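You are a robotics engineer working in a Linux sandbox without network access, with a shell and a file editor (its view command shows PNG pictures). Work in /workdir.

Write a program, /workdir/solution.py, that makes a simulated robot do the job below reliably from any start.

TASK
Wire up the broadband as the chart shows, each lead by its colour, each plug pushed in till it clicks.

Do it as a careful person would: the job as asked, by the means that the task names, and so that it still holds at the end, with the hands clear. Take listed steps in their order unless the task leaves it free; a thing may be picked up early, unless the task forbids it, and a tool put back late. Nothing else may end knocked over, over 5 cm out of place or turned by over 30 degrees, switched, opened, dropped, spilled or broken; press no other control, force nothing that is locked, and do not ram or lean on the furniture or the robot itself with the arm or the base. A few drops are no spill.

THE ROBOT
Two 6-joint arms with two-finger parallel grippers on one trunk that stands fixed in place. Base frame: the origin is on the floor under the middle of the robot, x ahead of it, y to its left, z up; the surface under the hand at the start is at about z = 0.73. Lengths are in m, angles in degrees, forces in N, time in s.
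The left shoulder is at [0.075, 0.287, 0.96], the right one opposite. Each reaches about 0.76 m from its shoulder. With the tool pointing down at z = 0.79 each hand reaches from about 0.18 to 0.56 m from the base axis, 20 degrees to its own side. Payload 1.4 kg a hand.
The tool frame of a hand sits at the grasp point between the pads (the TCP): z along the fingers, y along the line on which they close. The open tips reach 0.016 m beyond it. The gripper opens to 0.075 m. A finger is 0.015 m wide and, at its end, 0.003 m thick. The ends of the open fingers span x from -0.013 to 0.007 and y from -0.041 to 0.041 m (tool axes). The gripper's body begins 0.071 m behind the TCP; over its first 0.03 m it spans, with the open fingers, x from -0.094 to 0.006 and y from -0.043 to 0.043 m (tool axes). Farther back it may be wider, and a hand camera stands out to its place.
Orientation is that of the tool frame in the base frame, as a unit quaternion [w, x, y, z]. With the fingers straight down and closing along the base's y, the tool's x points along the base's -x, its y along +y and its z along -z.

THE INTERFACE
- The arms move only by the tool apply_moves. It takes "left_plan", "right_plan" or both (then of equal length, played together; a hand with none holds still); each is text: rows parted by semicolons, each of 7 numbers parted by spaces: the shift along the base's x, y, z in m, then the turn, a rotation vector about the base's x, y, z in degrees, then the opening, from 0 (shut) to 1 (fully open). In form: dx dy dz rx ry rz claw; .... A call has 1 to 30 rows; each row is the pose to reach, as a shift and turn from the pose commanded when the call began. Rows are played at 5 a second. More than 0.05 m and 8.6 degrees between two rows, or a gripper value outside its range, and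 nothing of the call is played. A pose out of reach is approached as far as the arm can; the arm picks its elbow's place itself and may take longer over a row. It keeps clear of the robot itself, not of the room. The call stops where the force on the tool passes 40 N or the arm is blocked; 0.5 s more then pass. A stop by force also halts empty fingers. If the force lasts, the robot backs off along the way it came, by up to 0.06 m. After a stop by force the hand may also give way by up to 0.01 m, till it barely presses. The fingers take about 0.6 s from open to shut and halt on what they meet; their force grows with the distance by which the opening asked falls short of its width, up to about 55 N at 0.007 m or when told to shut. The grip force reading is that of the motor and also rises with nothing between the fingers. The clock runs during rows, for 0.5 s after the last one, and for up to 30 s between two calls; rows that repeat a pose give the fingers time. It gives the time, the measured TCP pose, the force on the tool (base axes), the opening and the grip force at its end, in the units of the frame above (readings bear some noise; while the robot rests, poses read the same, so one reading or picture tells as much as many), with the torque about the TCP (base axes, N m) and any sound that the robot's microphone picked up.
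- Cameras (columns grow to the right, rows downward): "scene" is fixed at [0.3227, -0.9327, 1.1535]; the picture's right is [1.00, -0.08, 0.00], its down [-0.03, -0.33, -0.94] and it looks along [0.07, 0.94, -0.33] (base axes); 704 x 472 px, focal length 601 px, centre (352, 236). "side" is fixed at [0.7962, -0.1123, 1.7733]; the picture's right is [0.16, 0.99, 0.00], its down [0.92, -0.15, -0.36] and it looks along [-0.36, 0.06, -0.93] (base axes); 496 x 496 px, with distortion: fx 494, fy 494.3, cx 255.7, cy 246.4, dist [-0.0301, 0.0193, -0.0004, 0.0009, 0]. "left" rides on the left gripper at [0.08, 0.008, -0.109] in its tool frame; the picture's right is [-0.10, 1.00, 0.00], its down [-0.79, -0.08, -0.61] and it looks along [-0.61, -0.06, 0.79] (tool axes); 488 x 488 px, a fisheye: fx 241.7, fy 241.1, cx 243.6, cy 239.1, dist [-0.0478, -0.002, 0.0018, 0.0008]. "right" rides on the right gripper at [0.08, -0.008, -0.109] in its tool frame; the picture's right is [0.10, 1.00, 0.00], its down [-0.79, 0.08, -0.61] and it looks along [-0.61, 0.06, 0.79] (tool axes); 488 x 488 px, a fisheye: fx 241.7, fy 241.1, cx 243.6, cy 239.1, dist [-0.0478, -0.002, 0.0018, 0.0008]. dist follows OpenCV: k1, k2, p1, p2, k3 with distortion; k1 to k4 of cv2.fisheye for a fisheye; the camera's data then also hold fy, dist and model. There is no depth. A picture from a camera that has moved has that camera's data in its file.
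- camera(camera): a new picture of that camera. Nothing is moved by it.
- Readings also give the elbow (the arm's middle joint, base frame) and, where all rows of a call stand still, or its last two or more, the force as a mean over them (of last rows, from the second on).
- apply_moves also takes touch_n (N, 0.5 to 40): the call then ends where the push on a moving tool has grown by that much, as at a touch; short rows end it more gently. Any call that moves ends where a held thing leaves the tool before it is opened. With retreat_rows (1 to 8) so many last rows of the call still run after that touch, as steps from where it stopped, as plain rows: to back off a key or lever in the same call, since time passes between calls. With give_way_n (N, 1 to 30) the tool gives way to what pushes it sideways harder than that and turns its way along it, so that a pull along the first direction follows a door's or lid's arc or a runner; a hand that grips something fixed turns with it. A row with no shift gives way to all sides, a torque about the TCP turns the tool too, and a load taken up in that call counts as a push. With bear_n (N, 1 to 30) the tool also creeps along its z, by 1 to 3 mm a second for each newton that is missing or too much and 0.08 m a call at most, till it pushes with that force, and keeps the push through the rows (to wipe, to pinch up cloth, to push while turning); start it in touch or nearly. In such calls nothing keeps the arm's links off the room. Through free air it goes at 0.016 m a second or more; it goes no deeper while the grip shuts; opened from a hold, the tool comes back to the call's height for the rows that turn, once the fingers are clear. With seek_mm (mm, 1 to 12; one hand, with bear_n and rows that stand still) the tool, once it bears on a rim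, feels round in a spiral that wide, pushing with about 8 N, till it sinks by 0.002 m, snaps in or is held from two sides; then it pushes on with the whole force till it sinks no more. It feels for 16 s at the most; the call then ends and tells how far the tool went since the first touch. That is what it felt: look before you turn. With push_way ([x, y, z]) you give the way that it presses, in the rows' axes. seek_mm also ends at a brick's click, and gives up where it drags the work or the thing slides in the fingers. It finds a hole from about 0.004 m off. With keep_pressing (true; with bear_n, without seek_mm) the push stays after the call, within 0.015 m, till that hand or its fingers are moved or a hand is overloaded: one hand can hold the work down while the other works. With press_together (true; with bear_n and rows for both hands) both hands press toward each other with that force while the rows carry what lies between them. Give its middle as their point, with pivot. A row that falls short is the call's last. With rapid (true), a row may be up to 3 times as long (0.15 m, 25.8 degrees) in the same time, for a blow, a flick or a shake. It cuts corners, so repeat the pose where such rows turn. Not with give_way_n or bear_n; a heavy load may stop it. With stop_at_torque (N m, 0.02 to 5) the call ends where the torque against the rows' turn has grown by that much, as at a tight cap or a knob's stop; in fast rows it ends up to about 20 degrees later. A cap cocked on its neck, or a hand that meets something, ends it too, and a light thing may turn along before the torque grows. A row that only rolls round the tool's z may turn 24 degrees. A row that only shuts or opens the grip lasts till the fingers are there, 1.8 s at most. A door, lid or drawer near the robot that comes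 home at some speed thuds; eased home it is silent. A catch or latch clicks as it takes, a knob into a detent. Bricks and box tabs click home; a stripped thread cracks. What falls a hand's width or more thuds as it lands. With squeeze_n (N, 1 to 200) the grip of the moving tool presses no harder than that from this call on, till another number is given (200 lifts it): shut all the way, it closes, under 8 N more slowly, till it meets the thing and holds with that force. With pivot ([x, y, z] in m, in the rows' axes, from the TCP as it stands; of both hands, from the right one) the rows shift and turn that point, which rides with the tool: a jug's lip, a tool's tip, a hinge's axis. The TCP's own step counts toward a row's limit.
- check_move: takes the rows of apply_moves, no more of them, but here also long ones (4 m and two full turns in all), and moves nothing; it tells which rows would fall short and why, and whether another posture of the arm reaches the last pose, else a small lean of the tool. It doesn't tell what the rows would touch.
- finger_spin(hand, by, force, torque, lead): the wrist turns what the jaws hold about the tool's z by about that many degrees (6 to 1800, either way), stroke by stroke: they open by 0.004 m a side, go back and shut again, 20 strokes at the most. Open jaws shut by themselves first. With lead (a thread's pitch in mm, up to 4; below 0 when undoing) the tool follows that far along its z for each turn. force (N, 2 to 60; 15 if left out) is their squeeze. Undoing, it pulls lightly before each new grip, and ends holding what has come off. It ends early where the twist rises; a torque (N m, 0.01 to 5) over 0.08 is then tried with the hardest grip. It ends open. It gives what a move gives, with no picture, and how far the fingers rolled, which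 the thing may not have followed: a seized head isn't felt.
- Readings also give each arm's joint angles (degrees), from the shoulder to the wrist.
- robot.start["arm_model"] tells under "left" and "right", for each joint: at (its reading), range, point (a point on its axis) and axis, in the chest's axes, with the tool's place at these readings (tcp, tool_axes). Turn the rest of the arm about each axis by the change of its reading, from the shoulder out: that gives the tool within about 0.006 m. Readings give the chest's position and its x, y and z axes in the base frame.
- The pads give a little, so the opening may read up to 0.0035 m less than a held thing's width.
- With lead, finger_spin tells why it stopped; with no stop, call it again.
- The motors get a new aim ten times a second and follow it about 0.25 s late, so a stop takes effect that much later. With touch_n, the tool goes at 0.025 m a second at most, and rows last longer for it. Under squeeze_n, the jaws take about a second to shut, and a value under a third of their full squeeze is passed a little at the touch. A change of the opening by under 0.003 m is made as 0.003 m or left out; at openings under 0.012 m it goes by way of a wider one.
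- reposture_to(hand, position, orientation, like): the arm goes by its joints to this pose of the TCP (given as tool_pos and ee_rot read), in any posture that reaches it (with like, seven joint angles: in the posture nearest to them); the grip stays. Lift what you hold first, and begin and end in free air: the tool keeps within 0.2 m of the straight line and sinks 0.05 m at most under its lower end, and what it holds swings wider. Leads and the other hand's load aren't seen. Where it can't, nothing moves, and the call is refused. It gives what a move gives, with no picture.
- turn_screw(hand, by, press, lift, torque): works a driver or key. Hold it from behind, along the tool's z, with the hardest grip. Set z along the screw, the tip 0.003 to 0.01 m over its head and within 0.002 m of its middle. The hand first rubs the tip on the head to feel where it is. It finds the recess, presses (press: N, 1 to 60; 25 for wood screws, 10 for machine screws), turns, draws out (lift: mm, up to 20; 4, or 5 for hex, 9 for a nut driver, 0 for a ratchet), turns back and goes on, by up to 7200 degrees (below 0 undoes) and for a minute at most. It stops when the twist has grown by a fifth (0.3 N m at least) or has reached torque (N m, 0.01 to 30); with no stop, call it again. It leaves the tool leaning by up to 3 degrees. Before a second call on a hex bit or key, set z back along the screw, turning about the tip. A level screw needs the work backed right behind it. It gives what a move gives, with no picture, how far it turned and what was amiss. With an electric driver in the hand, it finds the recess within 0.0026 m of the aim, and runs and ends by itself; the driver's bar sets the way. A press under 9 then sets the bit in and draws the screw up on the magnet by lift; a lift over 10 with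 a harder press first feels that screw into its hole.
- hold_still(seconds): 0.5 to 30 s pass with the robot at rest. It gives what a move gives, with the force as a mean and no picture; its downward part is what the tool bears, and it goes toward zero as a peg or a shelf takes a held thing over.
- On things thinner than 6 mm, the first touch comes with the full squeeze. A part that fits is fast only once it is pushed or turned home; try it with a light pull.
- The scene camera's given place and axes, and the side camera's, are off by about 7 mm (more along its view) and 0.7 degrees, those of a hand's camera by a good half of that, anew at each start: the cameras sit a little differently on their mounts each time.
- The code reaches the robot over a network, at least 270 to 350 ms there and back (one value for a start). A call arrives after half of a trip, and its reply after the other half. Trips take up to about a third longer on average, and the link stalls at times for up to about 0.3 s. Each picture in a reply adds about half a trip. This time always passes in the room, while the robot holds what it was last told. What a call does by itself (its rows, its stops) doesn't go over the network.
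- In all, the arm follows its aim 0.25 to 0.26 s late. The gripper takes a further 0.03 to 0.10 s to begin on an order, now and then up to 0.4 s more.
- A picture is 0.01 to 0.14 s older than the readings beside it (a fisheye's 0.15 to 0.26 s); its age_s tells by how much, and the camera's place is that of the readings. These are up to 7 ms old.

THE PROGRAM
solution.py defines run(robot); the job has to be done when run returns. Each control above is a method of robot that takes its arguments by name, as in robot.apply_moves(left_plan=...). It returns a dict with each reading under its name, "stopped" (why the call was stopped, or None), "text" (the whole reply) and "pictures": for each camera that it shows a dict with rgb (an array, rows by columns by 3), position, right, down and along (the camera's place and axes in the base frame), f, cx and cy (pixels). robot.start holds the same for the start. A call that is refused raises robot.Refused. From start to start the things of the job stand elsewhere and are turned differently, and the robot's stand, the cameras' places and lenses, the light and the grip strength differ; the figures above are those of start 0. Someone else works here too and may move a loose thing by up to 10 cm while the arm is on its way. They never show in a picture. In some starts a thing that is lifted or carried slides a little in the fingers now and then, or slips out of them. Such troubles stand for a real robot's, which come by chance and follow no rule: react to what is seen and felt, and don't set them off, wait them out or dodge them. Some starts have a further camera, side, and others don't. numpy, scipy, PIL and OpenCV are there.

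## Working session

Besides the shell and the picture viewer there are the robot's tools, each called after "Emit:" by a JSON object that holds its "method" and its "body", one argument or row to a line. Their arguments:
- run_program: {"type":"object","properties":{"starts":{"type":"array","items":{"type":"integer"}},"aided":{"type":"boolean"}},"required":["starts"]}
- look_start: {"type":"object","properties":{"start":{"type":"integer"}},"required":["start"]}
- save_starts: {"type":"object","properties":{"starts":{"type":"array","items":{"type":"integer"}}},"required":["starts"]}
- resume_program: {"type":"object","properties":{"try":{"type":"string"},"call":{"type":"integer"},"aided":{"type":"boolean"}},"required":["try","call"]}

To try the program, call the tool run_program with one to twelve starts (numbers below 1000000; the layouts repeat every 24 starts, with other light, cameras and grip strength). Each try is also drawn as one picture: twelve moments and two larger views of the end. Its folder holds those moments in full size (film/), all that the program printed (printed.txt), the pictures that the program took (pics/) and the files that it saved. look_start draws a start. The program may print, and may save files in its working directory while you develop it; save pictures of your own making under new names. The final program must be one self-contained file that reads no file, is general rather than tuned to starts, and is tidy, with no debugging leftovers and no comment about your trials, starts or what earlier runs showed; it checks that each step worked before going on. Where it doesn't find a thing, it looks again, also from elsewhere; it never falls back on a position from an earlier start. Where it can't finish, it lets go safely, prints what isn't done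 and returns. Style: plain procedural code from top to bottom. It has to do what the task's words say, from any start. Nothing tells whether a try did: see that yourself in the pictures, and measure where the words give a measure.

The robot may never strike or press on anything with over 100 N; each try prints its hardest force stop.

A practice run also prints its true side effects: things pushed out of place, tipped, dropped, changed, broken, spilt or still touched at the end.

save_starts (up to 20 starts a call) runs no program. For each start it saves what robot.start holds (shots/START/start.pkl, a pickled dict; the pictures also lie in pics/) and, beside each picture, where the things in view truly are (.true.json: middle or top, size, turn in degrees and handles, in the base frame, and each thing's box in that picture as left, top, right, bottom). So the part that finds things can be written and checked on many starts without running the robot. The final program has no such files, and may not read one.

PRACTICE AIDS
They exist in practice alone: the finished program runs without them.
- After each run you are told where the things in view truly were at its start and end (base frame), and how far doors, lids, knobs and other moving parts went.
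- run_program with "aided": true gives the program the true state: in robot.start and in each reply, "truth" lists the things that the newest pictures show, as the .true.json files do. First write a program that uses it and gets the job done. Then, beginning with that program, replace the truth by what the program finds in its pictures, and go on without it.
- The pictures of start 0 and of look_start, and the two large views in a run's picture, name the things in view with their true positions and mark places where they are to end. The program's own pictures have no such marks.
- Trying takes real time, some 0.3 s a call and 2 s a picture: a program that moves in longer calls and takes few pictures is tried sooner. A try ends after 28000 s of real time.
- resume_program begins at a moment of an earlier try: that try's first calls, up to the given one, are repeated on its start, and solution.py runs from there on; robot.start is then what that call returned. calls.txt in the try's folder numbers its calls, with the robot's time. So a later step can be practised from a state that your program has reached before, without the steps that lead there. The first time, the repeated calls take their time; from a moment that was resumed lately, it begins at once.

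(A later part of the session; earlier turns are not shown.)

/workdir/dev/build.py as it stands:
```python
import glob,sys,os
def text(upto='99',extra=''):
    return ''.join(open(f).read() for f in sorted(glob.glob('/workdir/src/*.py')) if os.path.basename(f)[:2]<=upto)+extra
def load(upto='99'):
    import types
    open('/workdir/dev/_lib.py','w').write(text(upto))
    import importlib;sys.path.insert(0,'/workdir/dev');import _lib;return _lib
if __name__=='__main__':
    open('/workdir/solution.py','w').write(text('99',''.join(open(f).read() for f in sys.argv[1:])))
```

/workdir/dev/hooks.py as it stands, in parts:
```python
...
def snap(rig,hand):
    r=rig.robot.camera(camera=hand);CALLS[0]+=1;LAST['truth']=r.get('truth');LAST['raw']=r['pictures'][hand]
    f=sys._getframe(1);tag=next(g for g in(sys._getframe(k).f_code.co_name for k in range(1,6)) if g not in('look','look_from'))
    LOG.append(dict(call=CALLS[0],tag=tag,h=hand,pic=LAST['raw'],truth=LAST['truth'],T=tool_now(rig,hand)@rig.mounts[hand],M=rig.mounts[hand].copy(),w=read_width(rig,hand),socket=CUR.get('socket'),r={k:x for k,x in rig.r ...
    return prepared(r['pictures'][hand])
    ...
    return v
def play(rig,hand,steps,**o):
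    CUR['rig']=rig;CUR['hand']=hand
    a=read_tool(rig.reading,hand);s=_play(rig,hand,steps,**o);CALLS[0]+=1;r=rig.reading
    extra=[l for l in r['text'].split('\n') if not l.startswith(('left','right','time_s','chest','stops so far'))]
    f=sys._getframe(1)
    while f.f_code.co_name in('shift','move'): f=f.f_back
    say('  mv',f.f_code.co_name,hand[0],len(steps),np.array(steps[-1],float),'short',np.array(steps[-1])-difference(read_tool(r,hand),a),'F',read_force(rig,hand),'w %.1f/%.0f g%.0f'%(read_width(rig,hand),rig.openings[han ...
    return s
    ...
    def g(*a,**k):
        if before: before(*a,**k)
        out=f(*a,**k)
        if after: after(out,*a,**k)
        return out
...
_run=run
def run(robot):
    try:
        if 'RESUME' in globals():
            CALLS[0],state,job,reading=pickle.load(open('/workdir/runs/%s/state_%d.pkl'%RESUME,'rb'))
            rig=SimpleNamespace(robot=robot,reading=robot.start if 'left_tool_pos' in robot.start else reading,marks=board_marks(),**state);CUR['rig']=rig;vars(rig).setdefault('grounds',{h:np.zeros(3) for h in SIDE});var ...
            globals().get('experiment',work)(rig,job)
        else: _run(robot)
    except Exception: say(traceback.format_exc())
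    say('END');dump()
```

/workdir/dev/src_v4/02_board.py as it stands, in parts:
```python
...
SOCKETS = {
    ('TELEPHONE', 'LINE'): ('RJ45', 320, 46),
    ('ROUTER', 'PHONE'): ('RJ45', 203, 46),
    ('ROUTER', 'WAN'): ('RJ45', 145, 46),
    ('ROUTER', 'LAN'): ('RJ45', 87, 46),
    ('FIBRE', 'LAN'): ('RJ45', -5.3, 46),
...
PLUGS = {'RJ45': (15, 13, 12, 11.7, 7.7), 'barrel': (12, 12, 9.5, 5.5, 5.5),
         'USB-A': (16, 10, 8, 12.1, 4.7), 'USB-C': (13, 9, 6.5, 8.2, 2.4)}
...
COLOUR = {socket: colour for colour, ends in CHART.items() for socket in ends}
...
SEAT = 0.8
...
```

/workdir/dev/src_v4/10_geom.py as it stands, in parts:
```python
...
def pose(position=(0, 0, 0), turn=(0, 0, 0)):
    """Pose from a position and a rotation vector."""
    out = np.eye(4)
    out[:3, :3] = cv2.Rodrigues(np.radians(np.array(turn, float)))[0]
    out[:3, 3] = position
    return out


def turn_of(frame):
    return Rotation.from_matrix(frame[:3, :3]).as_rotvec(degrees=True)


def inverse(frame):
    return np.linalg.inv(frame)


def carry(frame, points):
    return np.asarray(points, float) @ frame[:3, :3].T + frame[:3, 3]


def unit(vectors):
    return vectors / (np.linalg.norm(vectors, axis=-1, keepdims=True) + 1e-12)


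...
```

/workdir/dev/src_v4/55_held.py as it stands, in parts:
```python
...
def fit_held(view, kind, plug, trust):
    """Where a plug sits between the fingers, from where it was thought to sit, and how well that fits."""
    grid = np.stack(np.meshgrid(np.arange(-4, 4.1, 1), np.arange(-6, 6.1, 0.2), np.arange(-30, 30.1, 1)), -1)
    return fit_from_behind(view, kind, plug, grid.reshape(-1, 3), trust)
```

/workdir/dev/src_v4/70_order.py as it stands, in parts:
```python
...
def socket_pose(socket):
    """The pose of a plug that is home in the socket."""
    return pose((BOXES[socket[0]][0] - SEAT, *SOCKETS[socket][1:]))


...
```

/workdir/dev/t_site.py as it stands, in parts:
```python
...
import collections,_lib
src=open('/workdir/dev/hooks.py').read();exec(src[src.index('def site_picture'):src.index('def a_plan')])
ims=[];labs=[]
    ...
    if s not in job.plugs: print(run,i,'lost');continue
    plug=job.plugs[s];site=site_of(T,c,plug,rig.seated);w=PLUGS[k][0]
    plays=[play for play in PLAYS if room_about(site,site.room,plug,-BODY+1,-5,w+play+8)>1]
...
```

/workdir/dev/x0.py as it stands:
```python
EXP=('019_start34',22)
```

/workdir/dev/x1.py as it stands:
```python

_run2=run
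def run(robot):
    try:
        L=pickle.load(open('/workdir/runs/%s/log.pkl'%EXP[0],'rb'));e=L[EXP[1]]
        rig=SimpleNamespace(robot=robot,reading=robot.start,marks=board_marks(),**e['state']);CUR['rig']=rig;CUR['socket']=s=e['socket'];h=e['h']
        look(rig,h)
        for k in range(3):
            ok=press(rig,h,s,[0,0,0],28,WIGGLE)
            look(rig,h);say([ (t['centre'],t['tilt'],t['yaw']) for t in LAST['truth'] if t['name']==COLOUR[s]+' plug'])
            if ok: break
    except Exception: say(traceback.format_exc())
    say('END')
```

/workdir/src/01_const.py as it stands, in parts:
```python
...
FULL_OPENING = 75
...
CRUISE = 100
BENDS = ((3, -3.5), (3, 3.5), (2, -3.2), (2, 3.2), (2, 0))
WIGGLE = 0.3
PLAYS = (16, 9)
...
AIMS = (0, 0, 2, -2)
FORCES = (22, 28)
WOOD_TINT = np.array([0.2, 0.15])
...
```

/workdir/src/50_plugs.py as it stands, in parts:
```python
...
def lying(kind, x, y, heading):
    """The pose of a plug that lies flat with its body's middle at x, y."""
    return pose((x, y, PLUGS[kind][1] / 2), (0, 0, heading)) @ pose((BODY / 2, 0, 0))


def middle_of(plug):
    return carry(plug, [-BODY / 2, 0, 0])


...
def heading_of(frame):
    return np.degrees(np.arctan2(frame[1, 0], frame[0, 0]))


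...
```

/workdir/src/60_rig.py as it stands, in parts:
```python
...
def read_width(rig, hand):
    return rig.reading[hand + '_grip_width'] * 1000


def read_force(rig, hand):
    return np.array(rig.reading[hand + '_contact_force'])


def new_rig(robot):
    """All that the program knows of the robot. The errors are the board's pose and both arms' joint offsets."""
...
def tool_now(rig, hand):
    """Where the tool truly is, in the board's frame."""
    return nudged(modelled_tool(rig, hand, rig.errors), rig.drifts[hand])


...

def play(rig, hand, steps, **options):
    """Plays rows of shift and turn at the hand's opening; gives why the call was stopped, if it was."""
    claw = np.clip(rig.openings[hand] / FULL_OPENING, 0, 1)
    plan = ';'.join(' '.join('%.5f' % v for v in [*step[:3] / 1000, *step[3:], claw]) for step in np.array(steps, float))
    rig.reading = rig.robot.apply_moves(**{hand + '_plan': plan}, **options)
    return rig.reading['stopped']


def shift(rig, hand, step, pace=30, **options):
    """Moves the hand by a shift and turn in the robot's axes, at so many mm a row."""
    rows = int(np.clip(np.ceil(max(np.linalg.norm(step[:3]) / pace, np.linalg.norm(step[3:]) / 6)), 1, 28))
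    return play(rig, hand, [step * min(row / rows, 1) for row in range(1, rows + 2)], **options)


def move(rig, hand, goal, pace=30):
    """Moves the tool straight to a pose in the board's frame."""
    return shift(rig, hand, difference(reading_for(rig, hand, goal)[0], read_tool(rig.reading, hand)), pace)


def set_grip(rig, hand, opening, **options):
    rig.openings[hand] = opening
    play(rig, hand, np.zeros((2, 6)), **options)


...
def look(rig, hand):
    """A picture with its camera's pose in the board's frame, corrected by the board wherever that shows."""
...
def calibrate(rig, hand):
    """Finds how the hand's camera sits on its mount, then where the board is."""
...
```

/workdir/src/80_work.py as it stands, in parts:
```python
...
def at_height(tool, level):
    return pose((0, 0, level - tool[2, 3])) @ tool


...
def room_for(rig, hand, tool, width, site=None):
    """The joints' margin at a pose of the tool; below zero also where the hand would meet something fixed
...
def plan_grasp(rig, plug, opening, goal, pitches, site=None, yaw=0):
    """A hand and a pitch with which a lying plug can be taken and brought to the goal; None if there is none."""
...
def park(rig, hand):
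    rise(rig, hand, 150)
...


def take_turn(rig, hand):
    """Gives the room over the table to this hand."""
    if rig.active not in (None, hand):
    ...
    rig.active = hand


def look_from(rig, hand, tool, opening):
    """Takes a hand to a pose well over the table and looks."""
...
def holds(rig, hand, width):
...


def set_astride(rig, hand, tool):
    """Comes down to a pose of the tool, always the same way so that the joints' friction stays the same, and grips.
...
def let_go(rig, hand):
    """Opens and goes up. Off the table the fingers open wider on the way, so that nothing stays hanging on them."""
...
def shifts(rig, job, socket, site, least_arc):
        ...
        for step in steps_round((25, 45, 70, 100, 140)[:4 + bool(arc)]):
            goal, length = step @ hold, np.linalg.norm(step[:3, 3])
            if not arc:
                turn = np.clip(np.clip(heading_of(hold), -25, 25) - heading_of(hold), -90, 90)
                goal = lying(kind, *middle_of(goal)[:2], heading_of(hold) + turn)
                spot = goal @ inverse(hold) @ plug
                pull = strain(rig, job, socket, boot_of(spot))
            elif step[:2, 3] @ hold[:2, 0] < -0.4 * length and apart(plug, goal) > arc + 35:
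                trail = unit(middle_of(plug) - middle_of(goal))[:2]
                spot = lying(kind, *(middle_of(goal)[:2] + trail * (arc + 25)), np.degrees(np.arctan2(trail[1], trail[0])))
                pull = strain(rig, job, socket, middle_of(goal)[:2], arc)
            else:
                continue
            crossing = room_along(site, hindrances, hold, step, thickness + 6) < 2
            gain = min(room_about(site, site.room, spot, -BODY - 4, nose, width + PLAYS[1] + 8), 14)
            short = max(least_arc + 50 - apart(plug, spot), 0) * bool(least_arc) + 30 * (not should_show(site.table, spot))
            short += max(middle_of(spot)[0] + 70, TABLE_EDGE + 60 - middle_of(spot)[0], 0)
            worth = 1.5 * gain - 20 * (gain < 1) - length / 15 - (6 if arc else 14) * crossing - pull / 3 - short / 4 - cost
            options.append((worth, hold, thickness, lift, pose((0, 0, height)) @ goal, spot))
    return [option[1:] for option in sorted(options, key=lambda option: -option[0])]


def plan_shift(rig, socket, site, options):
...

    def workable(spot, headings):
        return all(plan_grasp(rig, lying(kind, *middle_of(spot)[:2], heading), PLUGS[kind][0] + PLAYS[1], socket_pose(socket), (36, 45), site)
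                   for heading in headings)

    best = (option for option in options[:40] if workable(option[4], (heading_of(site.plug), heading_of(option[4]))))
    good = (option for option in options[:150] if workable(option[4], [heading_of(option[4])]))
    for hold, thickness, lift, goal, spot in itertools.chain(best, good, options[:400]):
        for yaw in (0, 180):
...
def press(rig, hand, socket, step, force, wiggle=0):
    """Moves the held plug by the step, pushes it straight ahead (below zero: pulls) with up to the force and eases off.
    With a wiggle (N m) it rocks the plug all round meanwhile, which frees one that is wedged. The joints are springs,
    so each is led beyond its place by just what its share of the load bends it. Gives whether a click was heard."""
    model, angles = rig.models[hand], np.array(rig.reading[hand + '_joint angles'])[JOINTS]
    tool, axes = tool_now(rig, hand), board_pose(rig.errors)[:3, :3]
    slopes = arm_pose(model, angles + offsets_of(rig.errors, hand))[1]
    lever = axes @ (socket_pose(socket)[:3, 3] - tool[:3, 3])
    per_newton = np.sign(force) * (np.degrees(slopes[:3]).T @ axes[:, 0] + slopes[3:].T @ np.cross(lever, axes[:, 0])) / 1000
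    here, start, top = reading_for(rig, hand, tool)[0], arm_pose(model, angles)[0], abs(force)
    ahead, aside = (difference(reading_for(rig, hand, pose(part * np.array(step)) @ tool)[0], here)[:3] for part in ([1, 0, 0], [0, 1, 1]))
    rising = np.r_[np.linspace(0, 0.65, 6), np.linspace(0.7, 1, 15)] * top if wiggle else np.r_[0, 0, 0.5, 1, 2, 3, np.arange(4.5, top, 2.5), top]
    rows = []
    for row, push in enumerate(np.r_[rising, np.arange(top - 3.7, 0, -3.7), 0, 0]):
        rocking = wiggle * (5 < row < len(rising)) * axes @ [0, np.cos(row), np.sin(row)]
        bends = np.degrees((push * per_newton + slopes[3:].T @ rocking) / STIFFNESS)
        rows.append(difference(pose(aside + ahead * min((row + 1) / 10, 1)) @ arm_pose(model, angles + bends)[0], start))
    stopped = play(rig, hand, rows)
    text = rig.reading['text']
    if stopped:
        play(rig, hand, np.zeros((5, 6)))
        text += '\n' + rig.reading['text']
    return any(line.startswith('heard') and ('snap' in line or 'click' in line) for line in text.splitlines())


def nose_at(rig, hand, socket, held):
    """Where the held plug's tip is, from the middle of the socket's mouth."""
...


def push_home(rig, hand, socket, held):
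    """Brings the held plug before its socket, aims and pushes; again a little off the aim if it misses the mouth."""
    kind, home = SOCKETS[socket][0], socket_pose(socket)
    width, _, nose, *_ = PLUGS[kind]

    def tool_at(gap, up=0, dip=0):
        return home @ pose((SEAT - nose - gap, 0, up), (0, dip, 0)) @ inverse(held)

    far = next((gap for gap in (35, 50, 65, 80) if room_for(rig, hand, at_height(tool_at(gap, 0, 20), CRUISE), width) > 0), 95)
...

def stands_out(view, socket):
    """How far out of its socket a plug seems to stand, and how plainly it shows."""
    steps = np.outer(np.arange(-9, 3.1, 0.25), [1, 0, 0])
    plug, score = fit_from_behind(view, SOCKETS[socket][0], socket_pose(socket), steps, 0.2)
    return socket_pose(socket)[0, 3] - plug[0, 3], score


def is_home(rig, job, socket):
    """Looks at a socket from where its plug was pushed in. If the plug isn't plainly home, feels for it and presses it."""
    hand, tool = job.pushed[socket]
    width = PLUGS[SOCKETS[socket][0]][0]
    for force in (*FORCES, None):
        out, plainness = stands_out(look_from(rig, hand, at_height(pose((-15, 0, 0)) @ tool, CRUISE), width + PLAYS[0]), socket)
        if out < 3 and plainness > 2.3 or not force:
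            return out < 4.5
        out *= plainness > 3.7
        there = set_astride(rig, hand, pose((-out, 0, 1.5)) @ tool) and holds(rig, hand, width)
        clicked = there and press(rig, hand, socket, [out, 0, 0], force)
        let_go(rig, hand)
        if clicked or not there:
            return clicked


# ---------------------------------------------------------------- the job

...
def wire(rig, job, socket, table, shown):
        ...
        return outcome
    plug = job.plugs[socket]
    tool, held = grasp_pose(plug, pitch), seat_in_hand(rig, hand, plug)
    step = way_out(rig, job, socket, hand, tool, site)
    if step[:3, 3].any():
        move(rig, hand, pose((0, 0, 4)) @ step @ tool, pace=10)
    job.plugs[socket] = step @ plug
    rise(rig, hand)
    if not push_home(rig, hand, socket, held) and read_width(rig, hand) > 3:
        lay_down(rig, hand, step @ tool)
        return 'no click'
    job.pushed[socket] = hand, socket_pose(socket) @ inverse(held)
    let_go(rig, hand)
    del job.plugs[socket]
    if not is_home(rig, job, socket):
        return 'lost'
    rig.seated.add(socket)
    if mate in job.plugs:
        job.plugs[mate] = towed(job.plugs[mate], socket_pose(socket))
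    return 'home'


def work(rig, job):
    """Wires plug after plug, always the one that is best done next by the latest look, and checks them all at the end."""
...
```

Emit:
{"method": "resume_program", "body": {
  "try": "019_start34",
  "call": 75,
  "aided": true
}}

```text
start 34: the program ran to its end; ended at 143 s after 7 calls; force stops 1, the hardest at 40 N; side effects: net yellow lead b is still touched; picture: runs/020_start34/film.png
truly, at the start (base frame, m): yellow lead middle [0.362, 0.042, 0.732]; yellow plug middle [0.459, 0.124, 0.736], turned -66.0 degrees; yellow plug middle [0.498, 0.036, 0.736], turned -66.0 degrees; blue lead middle [0.335, 0.304, 0.733]; blue plug middle [0.458, 0.323, 0.737], turned -107.0 degrees; blue plug middle [0.45, 0.229, 0.736], turned -104.0 degrees; black lead middle [0.221, -0.156, 0.727]; black plug middle [0.34, -0.121, 0.737], turned -103.0 degrees; black plug middle [0.34, -0.219, 0.736], turned -97.0 degrees; red lead middle [0.354, 0.397, 0.733]; red plug middle [0.467, 0.465, 0.736], turned -79.0 degrees; red plug middle [0.483, 0.372, 0.736], turned -82.0 degrees; white lead middle [0.286, -0.061, 0.733]; white plug middle [0.414, -0.009, 0.735], turned -84.0 degrees; white plug middle [0.398, -0.107, 0.734], turned -87.0 degrees
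truly, at the end (base frame, m): yellow lead middle [0.486, 0.027, 0.748]; yellow plug middle [0.466, 0.148, 0.736], turned -22.0 degrees; yellow plug middle [0.649, 0.065, 0.777], turned -89.0 degrees; blue lead middle [0.335, 0.304, 0.733]; blue plug middle [0.458, 0.323, 0.737], turned -107.0 degrees; blue plug middle [0.45, 0.229, 0.736], turned -104.0 degrees; black lead middle [0.232, -0.159, 0.729]; black plug middle [0.34, -0.121, 0.737], turned -103.0 degrees; black plug middle [0.363, -0.22, 0.736], turned -99.0 degrees; red lead middle [0.354, 0.397, 0.733]; red plug middle [0.467, 0.465, 0.736], turned -79.0 degrees; red plug middle [0.483, 0.372, 0.736], turned -82.0 degrees; white lead middle [0.287, -0.06, 0.733]; white plug middle [0.415, -0.009, 0.735], turned -86.0 degrees; white plug middle [0.398, -0.107, 0.734], turned -87.0 degrees; wiring chart middle [0.846, 0.082, 0.837], turned -91.0 degrees
```

```bash
cd /workdir && cut -c1-300 runs/020_start34/log.txt; echo "EXP=('019_start40',83)" > dev/x0.py; python dev/build.py dev/hooks.py dev/x1.py dev/x0.py
```

```text
[1 130s] LOOK #0 <genexpr> left marks 10 tool [74.67 -6.4  58.39] corr [-0.24 -0.06  0.49 -0.03 -0.1   0.04] sd [0.1  0.17 0.07 0.04 0.07 0.1 ]
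[2 135s]   mv press l 30 [ 0.  0.  0. -0. -0.  0.] short [-2.7  -0.8  -0.7   0.63 -0.82 -0.4 ] F [-5.7  0.7 -1.7] w 13.9/0 g50  ['stopped in row 18 (left hand): the arm was blocked; the commanded pose is now the measured one']
[3 137s]   mv press l 5 [0. 0. 0. 0. 0. 0.] short [-0.4   0.4  -0.3  -0.    0.22  0.  ] F [ 6.3 -2.6  0.2] w 13.9/0 g50  
[3 137s] PRESS RJ45 False [0 0 0] 28 went [3.1 0.4 1. ] 
[4 137s] LOOK #1 <genexpr> left marks 9 tool [77.41 -6.27 58.55] corr [-0.36 -0.31 -0.83  0.11  0.15 -0.05] sd [0.1  0.17 0.07 0.05 0.08 0.1 ]
[4 137s] [([0.465, 0.144, 0.736], 90, -29.0), ([0.647, 0.065, 0.777], 87, -89.0)]
[5 140s]   mv press l 30 [ 0.  0.  0. -0.  0. -0.] short [-1.8  -0.1   0.3  -0.07 -0.58  0.21] F [-5.6  0.9 -1.4] w 13.9/0 g50  ['heard: snap', 'stopped in row 11 (left hand): the force on the tool passed its limit at 40 N (the readings are from after the stop); the commanded pose is now the measure
[6 142s]   mv press l 5 [0. 0. 0. 0. 0. 0.] short [ 0.2   0.6  -0.2  -0.    0.37 -0.36] F [ 0.5 -1.   0.7] w 13.9/0 g50  
[6 142s] PRESS RJ45 True [0 0 0] 28 went [ 1.6 -0.5 -0.1] 
[7 142s] LOOK #2 <genexpr> left marks 9 tool [79.09 -6.38 58.47] corr [ 0.08  0.36  0.04 -0.02 -0.07 -0.05] sd [0.1  0.17 0.07 0.05 0.08 0.1 ]
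[7 142s] [([0.466, 0.148, 0.736], 90, -22.0), ([0.649, 0.065, 0.777], 87, -89.0)]
[7 142s] END
```

Emit:
{"method": "resume_program", "body": {
  "try": "019_start40",
  "call": 309,
  "aided": true
}}

```text
start 40: the program ran to its end; ended at 532 s after 7 calls; force stops 0; side effects: net blue lead b is still touched; picture: runs/021_start40/film.png
truly, at the start (base frame, m): yellow lead middle [0.323, 0.105, 0.733]; yellow plug middle [0.453, 0.096, 0.736], turned -114.0 degrees; yellow plug middle [0.414, 0.008, 0.736], turned -114.0 degrees; blue lead middle [0.308, 0.183, 0.733]; blue plug middle [0.438, 0.157, 0.736], turned -121.0 degrees; blue plug middle [0.385, 0.076, 0.736], turned -123.0 degrees; black lead middle [0.324, -0.184, 0.732]; black plug middle [0.444, -0.132, 0.736], turned -88.0 degrees; black plug middle [0.447, -0.228, 0.736], turned -88.0 degrees; red lead middle [0.318, 0.264, 0.733]; red plug middle [0.429, 0.336, 0.736], turned -78.0 degrees; red plug middle [0.448, 0.241, 0.737], turned -80.0 degrees; white lead middle [0.287, -0.127, 0.733]; white plug middle [0.404, -0.072, 0.735], turned -86.0 degrees; white plug middle [0.41, -0.167, 0.734], turned -87.0 degrees; thumb nut middle [0.28, -0.5, 0.741], turned -90.0 degrees
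truly, at the end (base frame, m): yellow lead middle [0.439, 0.112, 0.752]; yellow plug middle [0.497, 0.215, 0.776], turned -90.0 degrees; yellow plug middle [0.599, 0.065, 0.776], turned -90.0 degrees; blue lead middle [0.42, 0.078, 0.757]; blue plug middle [0.497, -0.076, 0.776], turned -91.0 degrees; blue plug middle [0.497, 0.157, 0.777], turned -90.0 degrees; black lead middle [0.446, -0.098, 0.755]; black plug middle [0.598, 0.011, 0.776], turned -90.0 degrees; black plug middle [0.496, -0.222, 0.776], turned -90.0 degrees; red lead middle [0.375, 0.232, 0.746]; red plug middle [0.432, 0.337, 0.736], turned -51.0 degrees; red plug middle [0.497, 0.273, 0.776], turned -90.0 degrees; white lead middle [0.402, -0.195, 0.755]; white plug middle [0.496, -0.278, 0.776], turned -90.0 degrees; white plug middle [0.494, -0.133, 0.776], turned -90.0 degrees; thumb nut middle [0.35, -0.5, 0.741], turned -90.0 degrees
```

```bash
cd /workdir && cut -c1-300 runs/021_start40/log.txt
```

```text
[1 518s] LOOK #0 <genexpr> left marks 15 tool [-30.76  86.08  58.31] corr [-0.55 -0.25 -0.2   0.02  0.05 -0.11] sd [0.17 0.19 0.19 0.03 0.1  0.06]
[2 523s]   mv press l 30 [ 0.  0.  0. -0. -0. -0.] short [ 0.2   0.   -0.2   0.   -0.69 -0.01] F [-1.2  0.  -0.7] w 14.1/0 g51  ['stopped in row 13 (left hand): the arm was blocked; the commanded pose is now the measured one']
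[3 524s]   mv press l 5 [0. 0. 0. 0. 0. 0.] short [-0.3   0.    0.   -0.03  0.11  0.11] F [-0.7 -0.3  0.8] w 14.1/0 g51  
[3 524s] PRESS RJ45 False [0 0 0] 28 went [0.1 0.  0.1] 
[4 524s] LOOK #1 <genexpr> left marks 16 tool [-30.38  86.17  58.2 ] corr [ 0.24  0.07 -0.23 -0.04 -0.07  0.1 ] sd [0.17 0.19 0.19 0.03 0.1  0.06]
[4 524s] [([0.497, -0.076, 0.776], 91, -91.0), ([0.493, 0.157, 0.778], 86, -90.0)]
[5 530s]   mv press l 30 [0. 0. 0. 0. 0. 0.] short [-4.4   0.    1.    0.17  0.48 -0.18] F [-1.2  1.  -1.2] w 14.1/0 g51  ['heard: snap', 'stopped in row 18 (left hand): the arm was blocked; the commanded pose is now the measured one']
[6 532s]   mv press l 5 [0. 0. 0. 0. 0. 0.] short [-0.2   0.1   0.2  -0.    0.25  0.  ] F [-0.2 -0.6  1. ] w 14.1/0 g51  
[6 532s] PRESS RJ45 True [0 0 0] 28 went [ 4.6 -0.  -1.1] 
[7 532s] LOOK #2 <genexpr> left marks 16 tool [-25.89  86.16  57.17] corr [-0.1   0.02  0.04  0.04  0.1  -0.07] sd [0.16 0.18 0.18 0.03 0.1  0.05]
[7 532s] [([0.497, -0.076, 0.776], 90, -91.0), ([0.497, 0.157, 0.777], 88, -90.0)]
[7 532s] END
```

```bash
cd /workdir && python - <<'E'
def sub(f,a,b,n=1):
    s=open('/workdir/src/'+f).read();assert s.count(a)>=1,(f,a);open('/workdir/src/'+f,'w').write(s.replace(a,b) if n==0 else s.replace(a,b,n))
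sub('80_work.py','''    rising = np.r_[np.linspace(0, 0.65, 6), np.linspace(0.7, 1, 15)] * top if wiggle else np.r_[0, 0, 0.5, 1, 2, 3, np.arange(4.5, top, 2.5), top]
    rows = []
    for row, push in enumerate(np.r_[rising, np.arange(top - 3.7, 0, -3.7), 0, 0]):
        rocking = wiggle * (5 < row < len(rising)) * axes @ [0, np.cos(row), np.sin(row)]
''','''    rows = []
    for row, push in enumerate(np.r_[0, 0, 0.5, 1, 2, 3, np.arange(4.5, top, 2.5), top, np.arange(top - 3.7, 0, -3.7), 0, 0]):
        rocking = wiggle * min(push / 15, 1) * axes @ [0, np.cos(1.2 * row), np.sin(1.2 * row)]
''')
E
sed -i 's/for k in range(3):/for k in range(4):/; s/28,WIGGLE)/28,WIGGLE*(-1)**k)/' dev/x1.py; python dev/build.py dev/hooks.py dev/x1.py dev/x0.py
```

```text
(no output)
```

Emit:
{"method": "resume_program", "body": {
  "try": "019_start40",
  "call": 309,
  "aided": true
}}

```text
start 40: the program ran to its end; ended at 526 s after 5 calls; force stops 0; side effects: net blue lead b is still touched; picture: runs/022_start40/film.png
truly, at the start (base frame, m): yellow lead middle [0.323, 0.105, 0.733]; yellow plug middle [0.453, 0.096, 0.736], turned -114.0 degrees; yellow plug middle [0.414, 0.008, 0.736], turned -114.0 degrees; blue lead middle [0.308, 0.183, 0.733]; blue plug middle [0.438, 0.157, 0.736], turned -121.0 degrees; blue plug middle [0.385, 0.076, 0.736], turned -123.0 degrees; black lead middle [0.324, -0.184, 0.732]; black plug middle [0.444, -0.132, 0.736], turned -88.0 degrees; black plug middle [0.447, -0.228, 0.736], turned -88.0 degrees; red lead middle [0.318, 0.264, 0.733]; red plug middle [0.429, 0.336, 0.736], turned -78.0 degrees; red plug middle [0.448, 0.241, 0.737], turned -80.0 degrees; white lead middle [0.287, -0.127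, 0.733]; white plug middle [0.404, -0.072, 0.735], turned -86.0 degrees; white plug middle [0.41, -0.167, 0.734], turned -87.0 degrees; thumb nut middle [0.28, -0.5, 0.741], turned -90.0 degrees
truly, at the end (base frame, m): yellow lead middle [0.439, 0.112, 0.752]; yellow plug middle [0.497, 0.215, 0.776], turned -90.0 degrees; yellow plug middle [0.599, 0.065, 0.776], turned -90.0 degrees; blue lead middle [0.419, 0.078, 0.757]; blue plug middle [0.497, -0.076, 0.776], turned -91.0 degrees; blue plug middle [0.493, 0.157, 0.778], turned -90.0 degrees; black lead middle [0.446, -0.098, 0.755]; black plug middle [0.598, 0.011, 0.776], turned -90.0 degrees; black plug middle [0.496, -0.222, 0.776], turned -90.0 degrees; red lead middle [0.374, 0.233, 0.746]; red plug middle [0.432, 0.337, 0.736], turned -51.0 degrees; red plug middle [0.497, 0.273, 0.776], turned -90.0 degrees; white lead middle [0.402, -0.195, 0.755]; white plug middle [0.496, -0.278, 0.776], turned -90.0 degrees; white plug middle [0.494, -0.133, 0.776], turned -90.0 degrees; thumb nut middle [0.35, -0.5, 0.741], turned -90.0 degrees
```

```bash
cd /workdir && grep -v LOOK runs/022_start40/log.txt | cut -c1-260; echo "EXP=('019_start34',22)" > dev/x0.py; python dev/build.py dev/hooks.py dev/x1.py dev/x0.py
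```

```text
[2 523s]   mv press l 26 [ 0.  0.  0. -0. -0. -0.] short [ 0.4  -0.2  -0.3   0.19 -0.84  0.16] F [-1.2 -0.8 -2.1] w 14.1/0 g51  ['stopped in row 17 (left hand): the arm was blocked; the commanded pose is now the measured one']
[3 525s]   mv press l 5 [0. 0. 0. 0. 0. 0.] short [-0.5   0.1   0.   -0.    0.25  0.  ] F [-0.3 -0.5  1.1] w 14.1/0 g51  
[3 525s] PRESS RJ45 False [0 0 0] 28 went [0.1 0.1 0.2] 
[4 525s] [([0.497, -0.076, 0.776], 91, -91.0), ([0.493, 0.157, 0.778], 86, -90.0)]
[4 525s] Traceback (most recent call last):
  File "solution.py", line 1779, in run
    ok=press(rig,h,s,[0,0,0],28,WIGGLE*(-1)**k)
  File "solution.py", line 1715, in g
    out=f(*a,**k)
  File "solution.py", line 1487, in press
    stopped = play(rig, hand, rows)
  File "solution.py", line 1704, in play
    a=read_tool(rig.reading,hand);s=_play(rig,hand,steps,**o);CALLS[0]+=1;r=rig.reading
                                    ~~~~~^^^^^^^^^^^^^^^^^^^^
  File "solution.py", line 939, in play
    rig.reading = rig.robot.apply_moves(**{hand + '_plan': plan}, **options)
                  ~~~~~~~~~~~~~~~~~~~~~^^^^^^^^^^^^^^^^^^^^^^^^^^^^^^^^^^^^^
           ~~~~~~~~~~~~^^
Refused: row 18 steps farther than a row can; nothing moved

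[4 525s] END
```

Emit:
{"method": "resume_program", "body": {
  "try": "019_start34",
  "call": 75,
  "aided": true
}}

```text
start 34: the program ran to its end; ended at 157 s after 13 calls; force stops 4, the hardest at 40 N; side effects: net yellow lead b is still touched; picture: runs/023_start34/film.png
truly, at the start (base frame, m): yellow lead middle [0.362, 0.042, 0.732]; yellow plug middle [0.459, 0.124, 0.736], turned -66.0 degrees; yellow plug middle [0.498, 0.036, 0.736], turned -66.0 degrees; blue lead middle [0.335, 0.304, 0.733]; blue plug middle [0.458, 0.323, 0.737], turned -107.0 degrees; blue plug middle [0.45, 0.229, 0.736], turned -104.0 degrees; black lead middle [0.221, -0.156, 0.727]; black plug middle [0.34, -0.121, 0.737], turned -103.0 degrees; black plug middle [0.34, -0.219, 0.736], turned -97.0 degrees; red lead middle [0.354, 0.397, 0.733]; red plug middle [0.467, 0.465, 0.736], turned -79.0 degrees; red plug middle [0.483, 0.372, 0.736], turned -82.0 degrees; white lead middle [0.286, -0.061, 0.733]; white plug middle [0.414, -0.009, 0.735], turned -84.0 degrees; white plug middle [0.398, -0.107, 0.734], turned -87.0 degrees
truly, at the end (base frame, m): yellow lead middle [0.486, 0.027, 0.748]; yellow plug middle [0.466, 0.148, 0.736], turned -22.0 degrees; yellow plug middle [0.649, 0.065, 0.777], turned -89.0 degrees; blue lead middle [0.335, 0.304, 0.733]; blue plug middle [0.458, 0.323, 0.737], turned -107.0 degrees; blue plug middle [0.45, 0.229, 0.736], turned -104.0 degrees; black lead middle [0.232, -0.159, 0.729]; black plug middle [0.34, -0.121, 0.737], turned -103.0 degrees; black plug middle [0.363, -0.22, 0.736], turned -99.0 degrees; red lead middle [0.354, 0.397, 0.733]; red plug middle [0.467, 0.465, 0.736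], turned -79.0 degrees; red plug middle [0.483, 0.372, 0.736], turned -82.0 degrees; white lead middle [0.287, -0.06, 0.733]; white plug middle [0.415, -0.009, 0.735], turned -86.0 degrees; white plug middle [0.398, -0.107, 0.734], turned -87.0 degrees; wiring chart middle [0.846, 0.082, 0.837], turned -91.0 degrees
```

```bash
cd /workdir && grep -v LOOK runs/023_start34/log.txt | cut -c1-260
```

```text
[2 134s]   mv press l 26 [ 0.  0.  0. -0. -0.  0.] short [-1.8  -1.1  -0.8   0.62 -0.98  0.32] F [-4.7  1.5 -2.2] w 13.9/0 g50  ['stopped in row 16 (left hand): the force on the tool passed its limit at 40 N (the readings are from after the stop); the commande
[3 136s]   mv press l 5 [0. 0. 0. 0. 0. 0.] short [-0.3   0.5  -0.3  -0.15  0.14  0.07] F [ 5.6 -2.3  0.5] w 13.9/0 g50  
[3 136s] PRESS RJ45 False [0 0 0] 28 went [2.1 0.6 1.1] 
[4 136s] [([0.465, 0.144, 0.736], 90, -29.0), ([0.646, 0.065, 0.777], 87, -90.0)]
[5 141s]   mv press l 26 [ 0.  0.  0. -0.  0. -0.] short [-0.1  -0.4   0.1   0.15 -0.36 -0.08] F [-7.2  3.6 -1.5] w 13.9/0 g50  ['stopped in row 16 (left hand): the force on the tool passed its limit at 40 N (the readings are from after the stop); the commande
[6 143s]   mv press l 5 [0. 0. 0. 0. 0. 0.] short [ 0.    0.6   0.   -0.    0.11  0.  ] F [ 2.1 -1.8  0.3] w 13.9/0 g50  
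[6 143s] PRESS RJ45 False [0 0 0] 28 went [ 0.1 -0.2 -0.1] 
[7 143s] [([0.465, 0.144, 0.736], 90, -29.0), ([0.646, 0.065, 0.777], 87, -90.0)]
[8 148s]   mv press l 26 [ 0.  0.  0. -0.  0.  0.] short [-1.   -0.4  -0.1  -0.18 -1.19 -0.56] F [-3.4  0.2 -1.1] w 14.2/0 g50  ['stopped in row 16 (left hand): the force on the tool passed its limit at 40 N (the readings are from after the stop); the commande
[9 150s]   mv press l 5 [0. 0. 0. 0. 0. 0.] short [-0.3   0.5   0.1  -0.11  0.47 -0.03] F [-1.4 -0.1  0.7] w 14.2/0 g50  
[9 150s] PRESS RJ45 False [0 0 0] 28 went [ 1.3 -0.1 -0.1] 
[10 150s] [([0.465, 0.144, 0.736], 90, -29.0), ([0.647, 0.065, 0.777], 88, -89.0)]
[11 154s]   mv press l 26 [ 0.  0.  0.  0. -0.  0.] short [-2.2  -0.1  -0.4  -0.1  -0.73  0.32] F [-1.  -1.2 -0.2] w 14.2/0 g50  ['heard: snap', 'stopped in row 17 (left hand): the force on the tool passed its limit at 40 N (the readings are from after the sto
[12 156s]   mv press l 5 [0. 0. 0. 0. 0. 0.] short [ 0.5   0.4   0.5  -0.26  0.26 -0.32] F [ 0.3 -0.9  1.6] w 14.2/0 g50  
[12 156s] PRESS RJ45 True [0 0 0] 28 went [ 1.7 -0.3 -0.1] 
[13 156s] [([0.466, 0.148, 0.736], 90, -22.0), ([0.649, 0.065, 0.777], 88, -89.0)]
[13 156s] END
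```

```bash
cd /workdir && python - <<'E'
def sub(f,a,b,n=1):
    s=open('/workdir/src/'+f).read();assert s.count(a)>=1,(f,a);open('/workdir/src/'+f,'w').write(s.replace(a,b) if n==0 else s.replace(a,b,n))
sub('80_work.py','''    rows = []
    for row, push in enumerate(np.r_[0, 0, 0.5, 1, 2, 3, np.arange(4.5, top, 2.5), top, np.arange(top - 3.7, 0, -3.7), 0, 0]):
        rocking = wiggle * min(push / 15, 1) * axes @ [0, np.cos(1.2 * row), np.sin(1.2 * row)]
''','''    rising = np.r_[0, 0, 0.5, 1, 2, 3, np.arange(4.5, top, 2.5), top]
    if wiggle:
        rising = np.r_[np.linspace(0, 0.65, 6), np.linspace(0.7, 1, 14)] * top
    rows = []
    for row, push in enumerate(np.r_[rising, np.arange(top - 3.7, 0, -3.7), 0, 0]):
        rocking = wiggle * (5 < row < len(rising)) * axes @ [0, np.cos(row), np.sin(row)]
''')
sub('60_rig.py','''    claw = np.clip(rig.openings[hand] / FULL_OPENING, 0, 1)
    plan = ';'.join(' '.join('%.5f' % v for v in [*step[:3] / 1000, *step[3:], claw]) for step in np.array(steps, float))
    rig.reading = rig.robot.apply_moves(**{hand + '_plan': plan}, **options)
''','''    claw, row, rows = np.clip(rig.openings[hand] / FULL_OPENING, 0, 1), np.zeros(6), []
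    for step in steps:
        change = step - row
        row = row + change / max(1, np.linalg.norm(change[:3]) / 49, np.linalg.norm(change[3:]) / 8.3)
        rows.append(' '.join('%.5f' % value for value in [*row[:3] / 1000, *row[3:], claw]))
    rig.reading = rig.robot.apply_moves(**{hand + '_plan': ';'.join(rows)})
''')
sub('60_rig.py','def play(rig, hand, steps, **options):','def play(rig, hand, steps):')
sub('60_rig.py','pace=30, **options):','pace=30):')
sub('60_rig.py','for row in range(1, rows + 2)], **options)','for row in range(1, rows + 2)])')
sub('60_rig.py','def set_grip(rig, hand, opening, **options):','def set_grip(rig, hand, opening):')
sub('60_rig.py','np.zeros((2, 6)), **options)','np.zeros((2, 6)))')
sub('60_rig.py','''def read_force(rig, hand):
    return np.array(rig.reading[hand + '_contact_force'])


''','')
sub('01_const.py','FORCES = (22, 28)','PUSH, HARD_PUSH, PULL = 22, 28, -18')
sub('01_const.py','WIGGLE = 0.3','WIGGLES = (0.3, -0.3, 0.45, -0.45)')
s=open('/workdir/src/80_work.py').read()
a=s.index('def push_home(');b=s.index('def stands_out')
s=s[:a]+'''def press_home(rig, hand, socket, held, step):
    """Pushes the held plug in by the step, then harder and with a wiggle while its nose is in the mouth; gives whether it clicked."""
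    if press(rig, hand, socket, step, PUSH):
        return True
    for wiggle in WIGGLES:
        if press(rig, hand, socket, [0, 0, 0], HARD_PUSH, wiggle):
            return True
        if nose_at(rig, hand, socket, held)[0] < 2 or not holds(rig, hand, PLUGS[SOCKETS[socket][0]][0]):
            break
    return False


def push_home(rig, hand, socket, held):
    """Brings the held plug before its socket, aims and pushes; again a little off the aim if it misses the mouth.
    Gives 'clicked', 'wedged' if it goes neither in nor out, or 'no click'."""
    kind, home = SOCKETS[socket][0], socket_pose(socket)
    width, _, nose, *_ = PLUGS[kind]

    def tool_at(gap, up=0, dip=0):
        return home @ pose((SEAT - nose - gap, 0, up), (0, dip, 0)) @ inverse(held)

    far = next((gap for gap in (35, 50, 65, 80) if room_for(rig, hand, at_height(tool_at(gap, 0, 20), CRUISE), width) > 0), 95)
    over = at_height(tool_at(far, 0, 20), CRUISE)
    for x in sorted({min(over[0, 3], -40), over[0, 3]}):
        if move(rig, hand, pose((x - over[0, 3], 0, 0)) @ over, pace=25):
            return 'no click'
    gripped = held
    for attempt, up in enumerate(AIMS):
        if move(rig, hand, tool_at(far, -3, 20), pace=15) or not holds(rig, hand, width):
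            return 'no click'
        view = look(rig, hand)
        tool = tool_now(rig, hand)
        fitted, score = fit_held(view, kind, tool @ gripped, 0.4 if attempt else 0.8)
        change = inverse(tool @ gripped) @ fitted
        slipped = score > 4 and (attempt or abs(carry(change, [nose, 0, 0])[2]) > 1.6 or abs(turn_of(change)[1]) > 3.5)
        held = gripped @ change if slipped else gripped
        if room_for(rig, hand, tool_at(SEAT - nose), width) < 0:
            return 'no click'
        for gap in (16, 10, 6, 3.5):
            if move(rig, hand, tool_at(gap, up), pace=15):
                return 'no click'
            if gap < 16:
                look(rig, hand)
                miss = nose_at(rig, hand, socket, held) - [0, 0, up]
                if gap < 10 and np.linalg.norm(miss[1:]) < 0.9:
                    break
        if miss[0] < -12 or np.linalg.norm(miss[1:]) > 5:
            continue
        if press_home(rig, hand, socket, held, [nose - SEAT, 0, 0] - miss):
            return 'clicked'
        depth = nose_at(rig, hand, socket, held)[0]
        if depth > 2:
            press(rig, hand, socket, [-depth - 5, 0, 0], PULL, WIGGLES[0])
            if nose_at(rig, hand, socket, held)[0] > 2:
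                return 'wedged'
        if depth > nose - 3.5 and attempt:
            break
    move(rig, hand, tool_at(35), pace=15)
    return 'no click'


'''+s[b:]
a=s.index('def is_home(');b=s.index('# ---------------------------------------------------------------- the job')
s=s[:a]+'''def is_home(rig, job, socket, clicked=True):
    """Looks at a socket from where its plug was pushed in. Unless that has clicked and is plainly home, it is
    gripped anew and pressed."""
    hand, tool = job.pushed[socket]
    width = PLUGS[SOCKETS[socket][0]][0]
    for tries_left in (2, 1, 0):
        out, plainness = stands_out(look_from(rig, hand, at_height(pose((-15, 0, 0)) @ tool, CRUISE), width + PLAYS[0]), socket)
        if clicked and out < 3 and plainness > 2.3 or not tries_left:
            return out < (4.5 if clicked else 2)
        out *= plainness > 3.7
        grip = pose((-out, 0, 0)) @ tool
        there = set_astride(rig, hand, pose((0, 0, 1.5)) @ grip) and holds(rig, hand, width)
        home = there and press_home(rig, hand, socket, inverse(tool) @ socket_pose(socket), [out, 0, 0])
        let_go(rig, hand)
        if home or not there:
            return home


'''+s[b:]
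open('/workdir/src/80_work.py','w').write(s)
sub('80_work.py','''    if not push_home(rig, hand, socket, held) and read_width(rig, hand) > 3:
''','''    outcome = push_home(rig, hand, socket, held)
    if outcome == 'no click' and read_width(rig, hand) > 3:
''')
sub('80_work.py','''    if not is_home(rig, job, socket):
        return 'lost'
    rig.seated.add''','''    if outcome == 'no click' or not is_home(rig, job, socket, outcome == 'clicked'):
        return 'lost'
    rig.seated.add''')
s=open('/workdir/src/80_work.py').read()
a=s.index('def run(robot):')
s=s[:a]+'''def run(robot):
    rig = new_rig(robot)
    job = SimpleNamespace(plugs={}, covers={}, pushed={}, misses=[], setbacks=collections.Counter(), visits=collections.Counter(), surveys=0)
    try:
        found = []
        for hand in ('right', 'left'):
            take_turn(rig, hand)
            found.append(calibrate(rig, hand))
        if any(found):
            work(rig, job)
        else:
            print('The board with the devices was not found.')
    except robot.Refused as refusal:
        print('The robot refused a call:', refusal)
        tool = tool_now(rig, rig.active)
        if rig.openings[rig.active] == 0 and tool[0, 3] < -70:
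            move(rig, rig.active, at_height(tool, 18), pace=10)
        let_go(rig, rig.active)
    park(rig, rig.active)
    for device, label in SOCKETS:
        if (device, label) not in rig.seated:
            print('Not done: the %s lead is not plugged in at %s %s.' % (COLOUR[device, label], device, label))
'''
open('/workdir/src/80_work.py','w').write(s)
s=open('/workdir/dev/hooks.py').read()
s=s.replace("def play(rig,hand,steps,**o):","def read_force(rig,hand): return np.array(rig.reading[hand+'_contact_force'])\ndef play(rig,hand,steps,**o):")
s=s.replace("tag=next(g for g in(sys._getframe(k).f_code.co_name for k in range(1,6)) if g not in('look','look_from'))","tag=next(g.name for g in traceback.extract_stack()[-2::-1] if g.name not in('look','look_from'))")
open('/workdir/dev/hooks.py','w').write(s)
E
sed -i "s/site_of(T,c,plug,rig.seated)/site_of(T,s,job.plugs,rig.seated)/" dev/t_site.py; python dev/build.py dev/hooks.py; cd dev; python t_site.py "[('019_start47',[80,82,84,86]),('019_start34',[14,33,100,102,114,121])]"
```

```text
Traceback (most recent call last):
  File "/workdir/dev/t_site.py", line 11, in <module>
    job=SimpleNamespace(plugs={s:e['plug']},covers={},misses=[]);x,y,_=middle_of(e['plug'])
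                                 ~^^^^^^^^
KeyError: 'plug'
```

View /workdir/view/a.png

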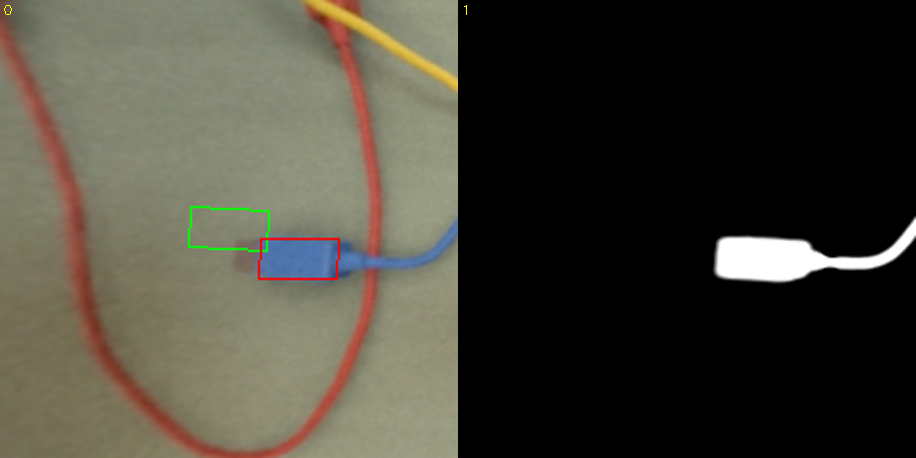

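```bash
cd /workdir && sed -i "s/    if outcome == 'no click' or not is_home(rig, job, socket, outcome == 'clicked'):/    if not is_home(rig, job, socket, outcome == 'clicked'):/" src/80_work.py; python dev/build.py dev/hooks.py; cd dev; python t_site.py "[('019_start47',[80,82,84,86]),('019_start34',[12,66,100,102,114,121])]"
```

```text
(no output)
```

View /workdir/view/a.png

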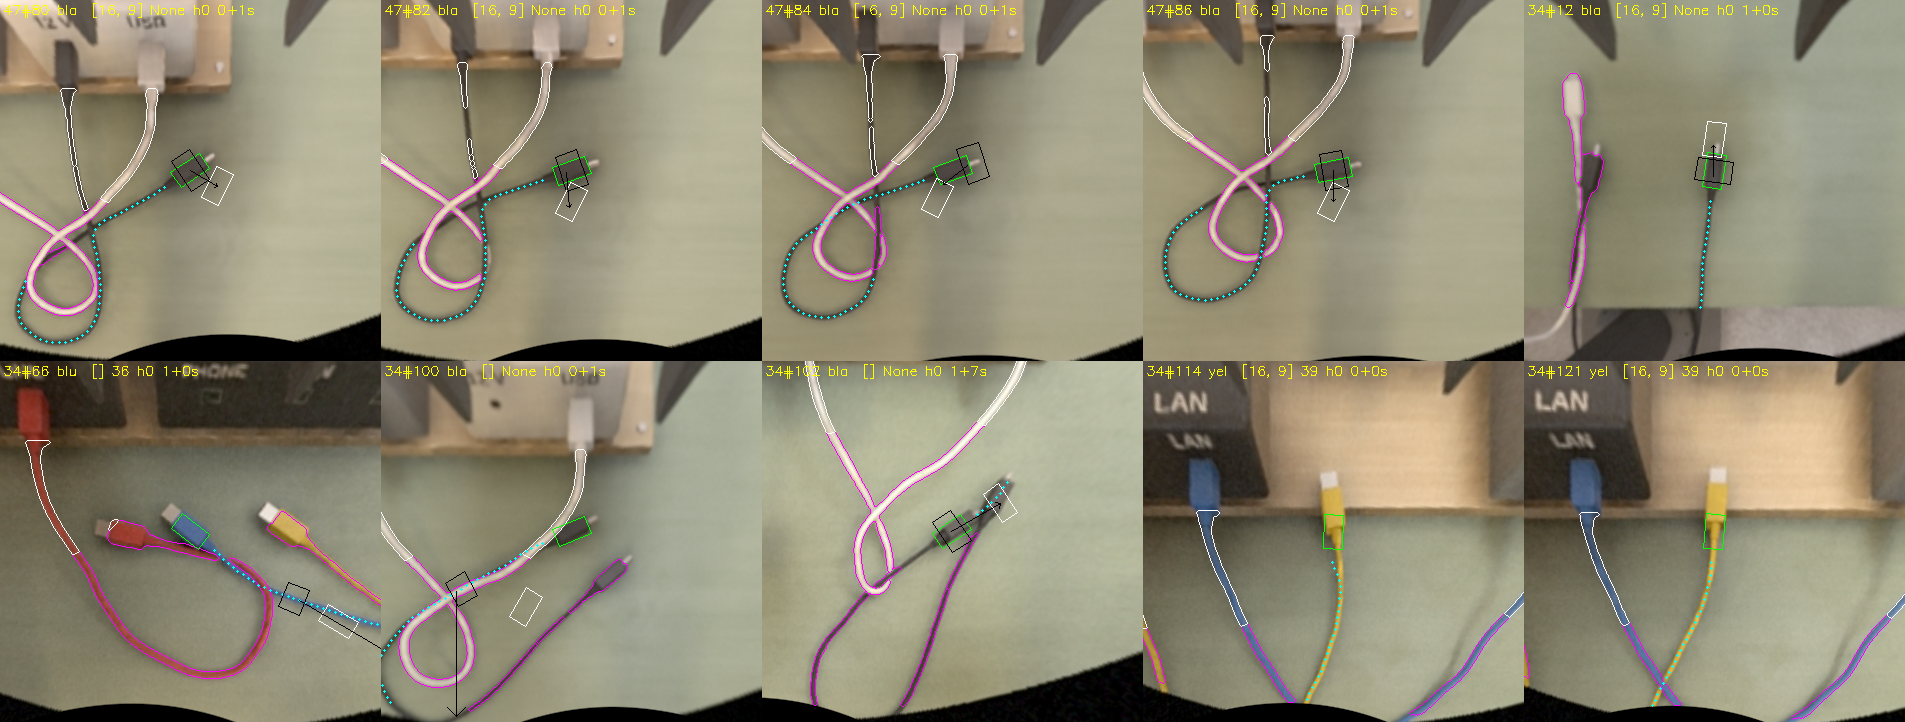

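```bash
cd /workdir && python - <<'E'
def sub(f,a,b,n=1):
    s=open('/workdir/src/'+f).read();assert s.count(a)>=1,(f,a);open('/workdir/src/'+f,'w').write(s.replace(a,b) if n==0 else s.replace(a,b,n))
sub('80_work.py',"- length / 15 - (6 if arc","- abs(length - 25 * job.visits[socket]) / 15 - (6 if arc")
sub('80_work.py','''    def workable(spot, headings):
        return all(plan_grasp(rig, lying(kind, *middle_of(spot)[:2], heading), PLUGS[kind][0] + PLAYS[1], socket_pose(socket), (36, 45), site)
                   for heading in headings)

    best = (option for option in options[:40] if workable(option[4], (heading_of(site.plug), heading_of(option[4]))))
    good = (option for option in options[:150] if workable(option[4], [heading_of(option[4])]))
''','''    def workable(plug):
        return plan_grasp(rig, plug, PLUGS[kind][0] + PLAYS[1], socket_pose(socket), (36, 45), site)

    best = (option for option in options[:40] if workable(option[4]) and workable(trailing(kind, middle_of(option[4]), site.cord[:10][-1])))
    good = (option for option in options[:150] if workable(option[4]))
''')
sub('80_work.py','''                trail = unit(middle_of(plug) - middle_of(goal))[:2]
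                spot = lying(kind, *(middle_of(goal)[:2] + trail * (arc + 25)), np.degrees(np.arctan2(trail[1], trail[0])))
''','''                spot = trailing(kind, middle_of(goal) + (arc + 25) * unit(middle_of(plug) - middle_of(goal)), middle_of(goal))
''')
sub('50_plugs.py','def middle_of(','''def trailing(kind, place, origin):
    """The pose of a plug that lies at a place and points away from where its cord comes from."""
    return lying(kind, *place[:2], np.degrees(np.arctan2(place[1] - origin[1], place[0] - origin[0])))


def middle_of(''')
E
sed -i "s/covers={},misses=\[\])/covers={},misses=[],visits=collections.Counter({s:1}))/" dev/t_site.py; python dev/build.py dev/hooks.py; cd dev; python t_site.py "[('019_start47',[80,82]),('019_start34',[66])]"
```

```text
(no output)
```

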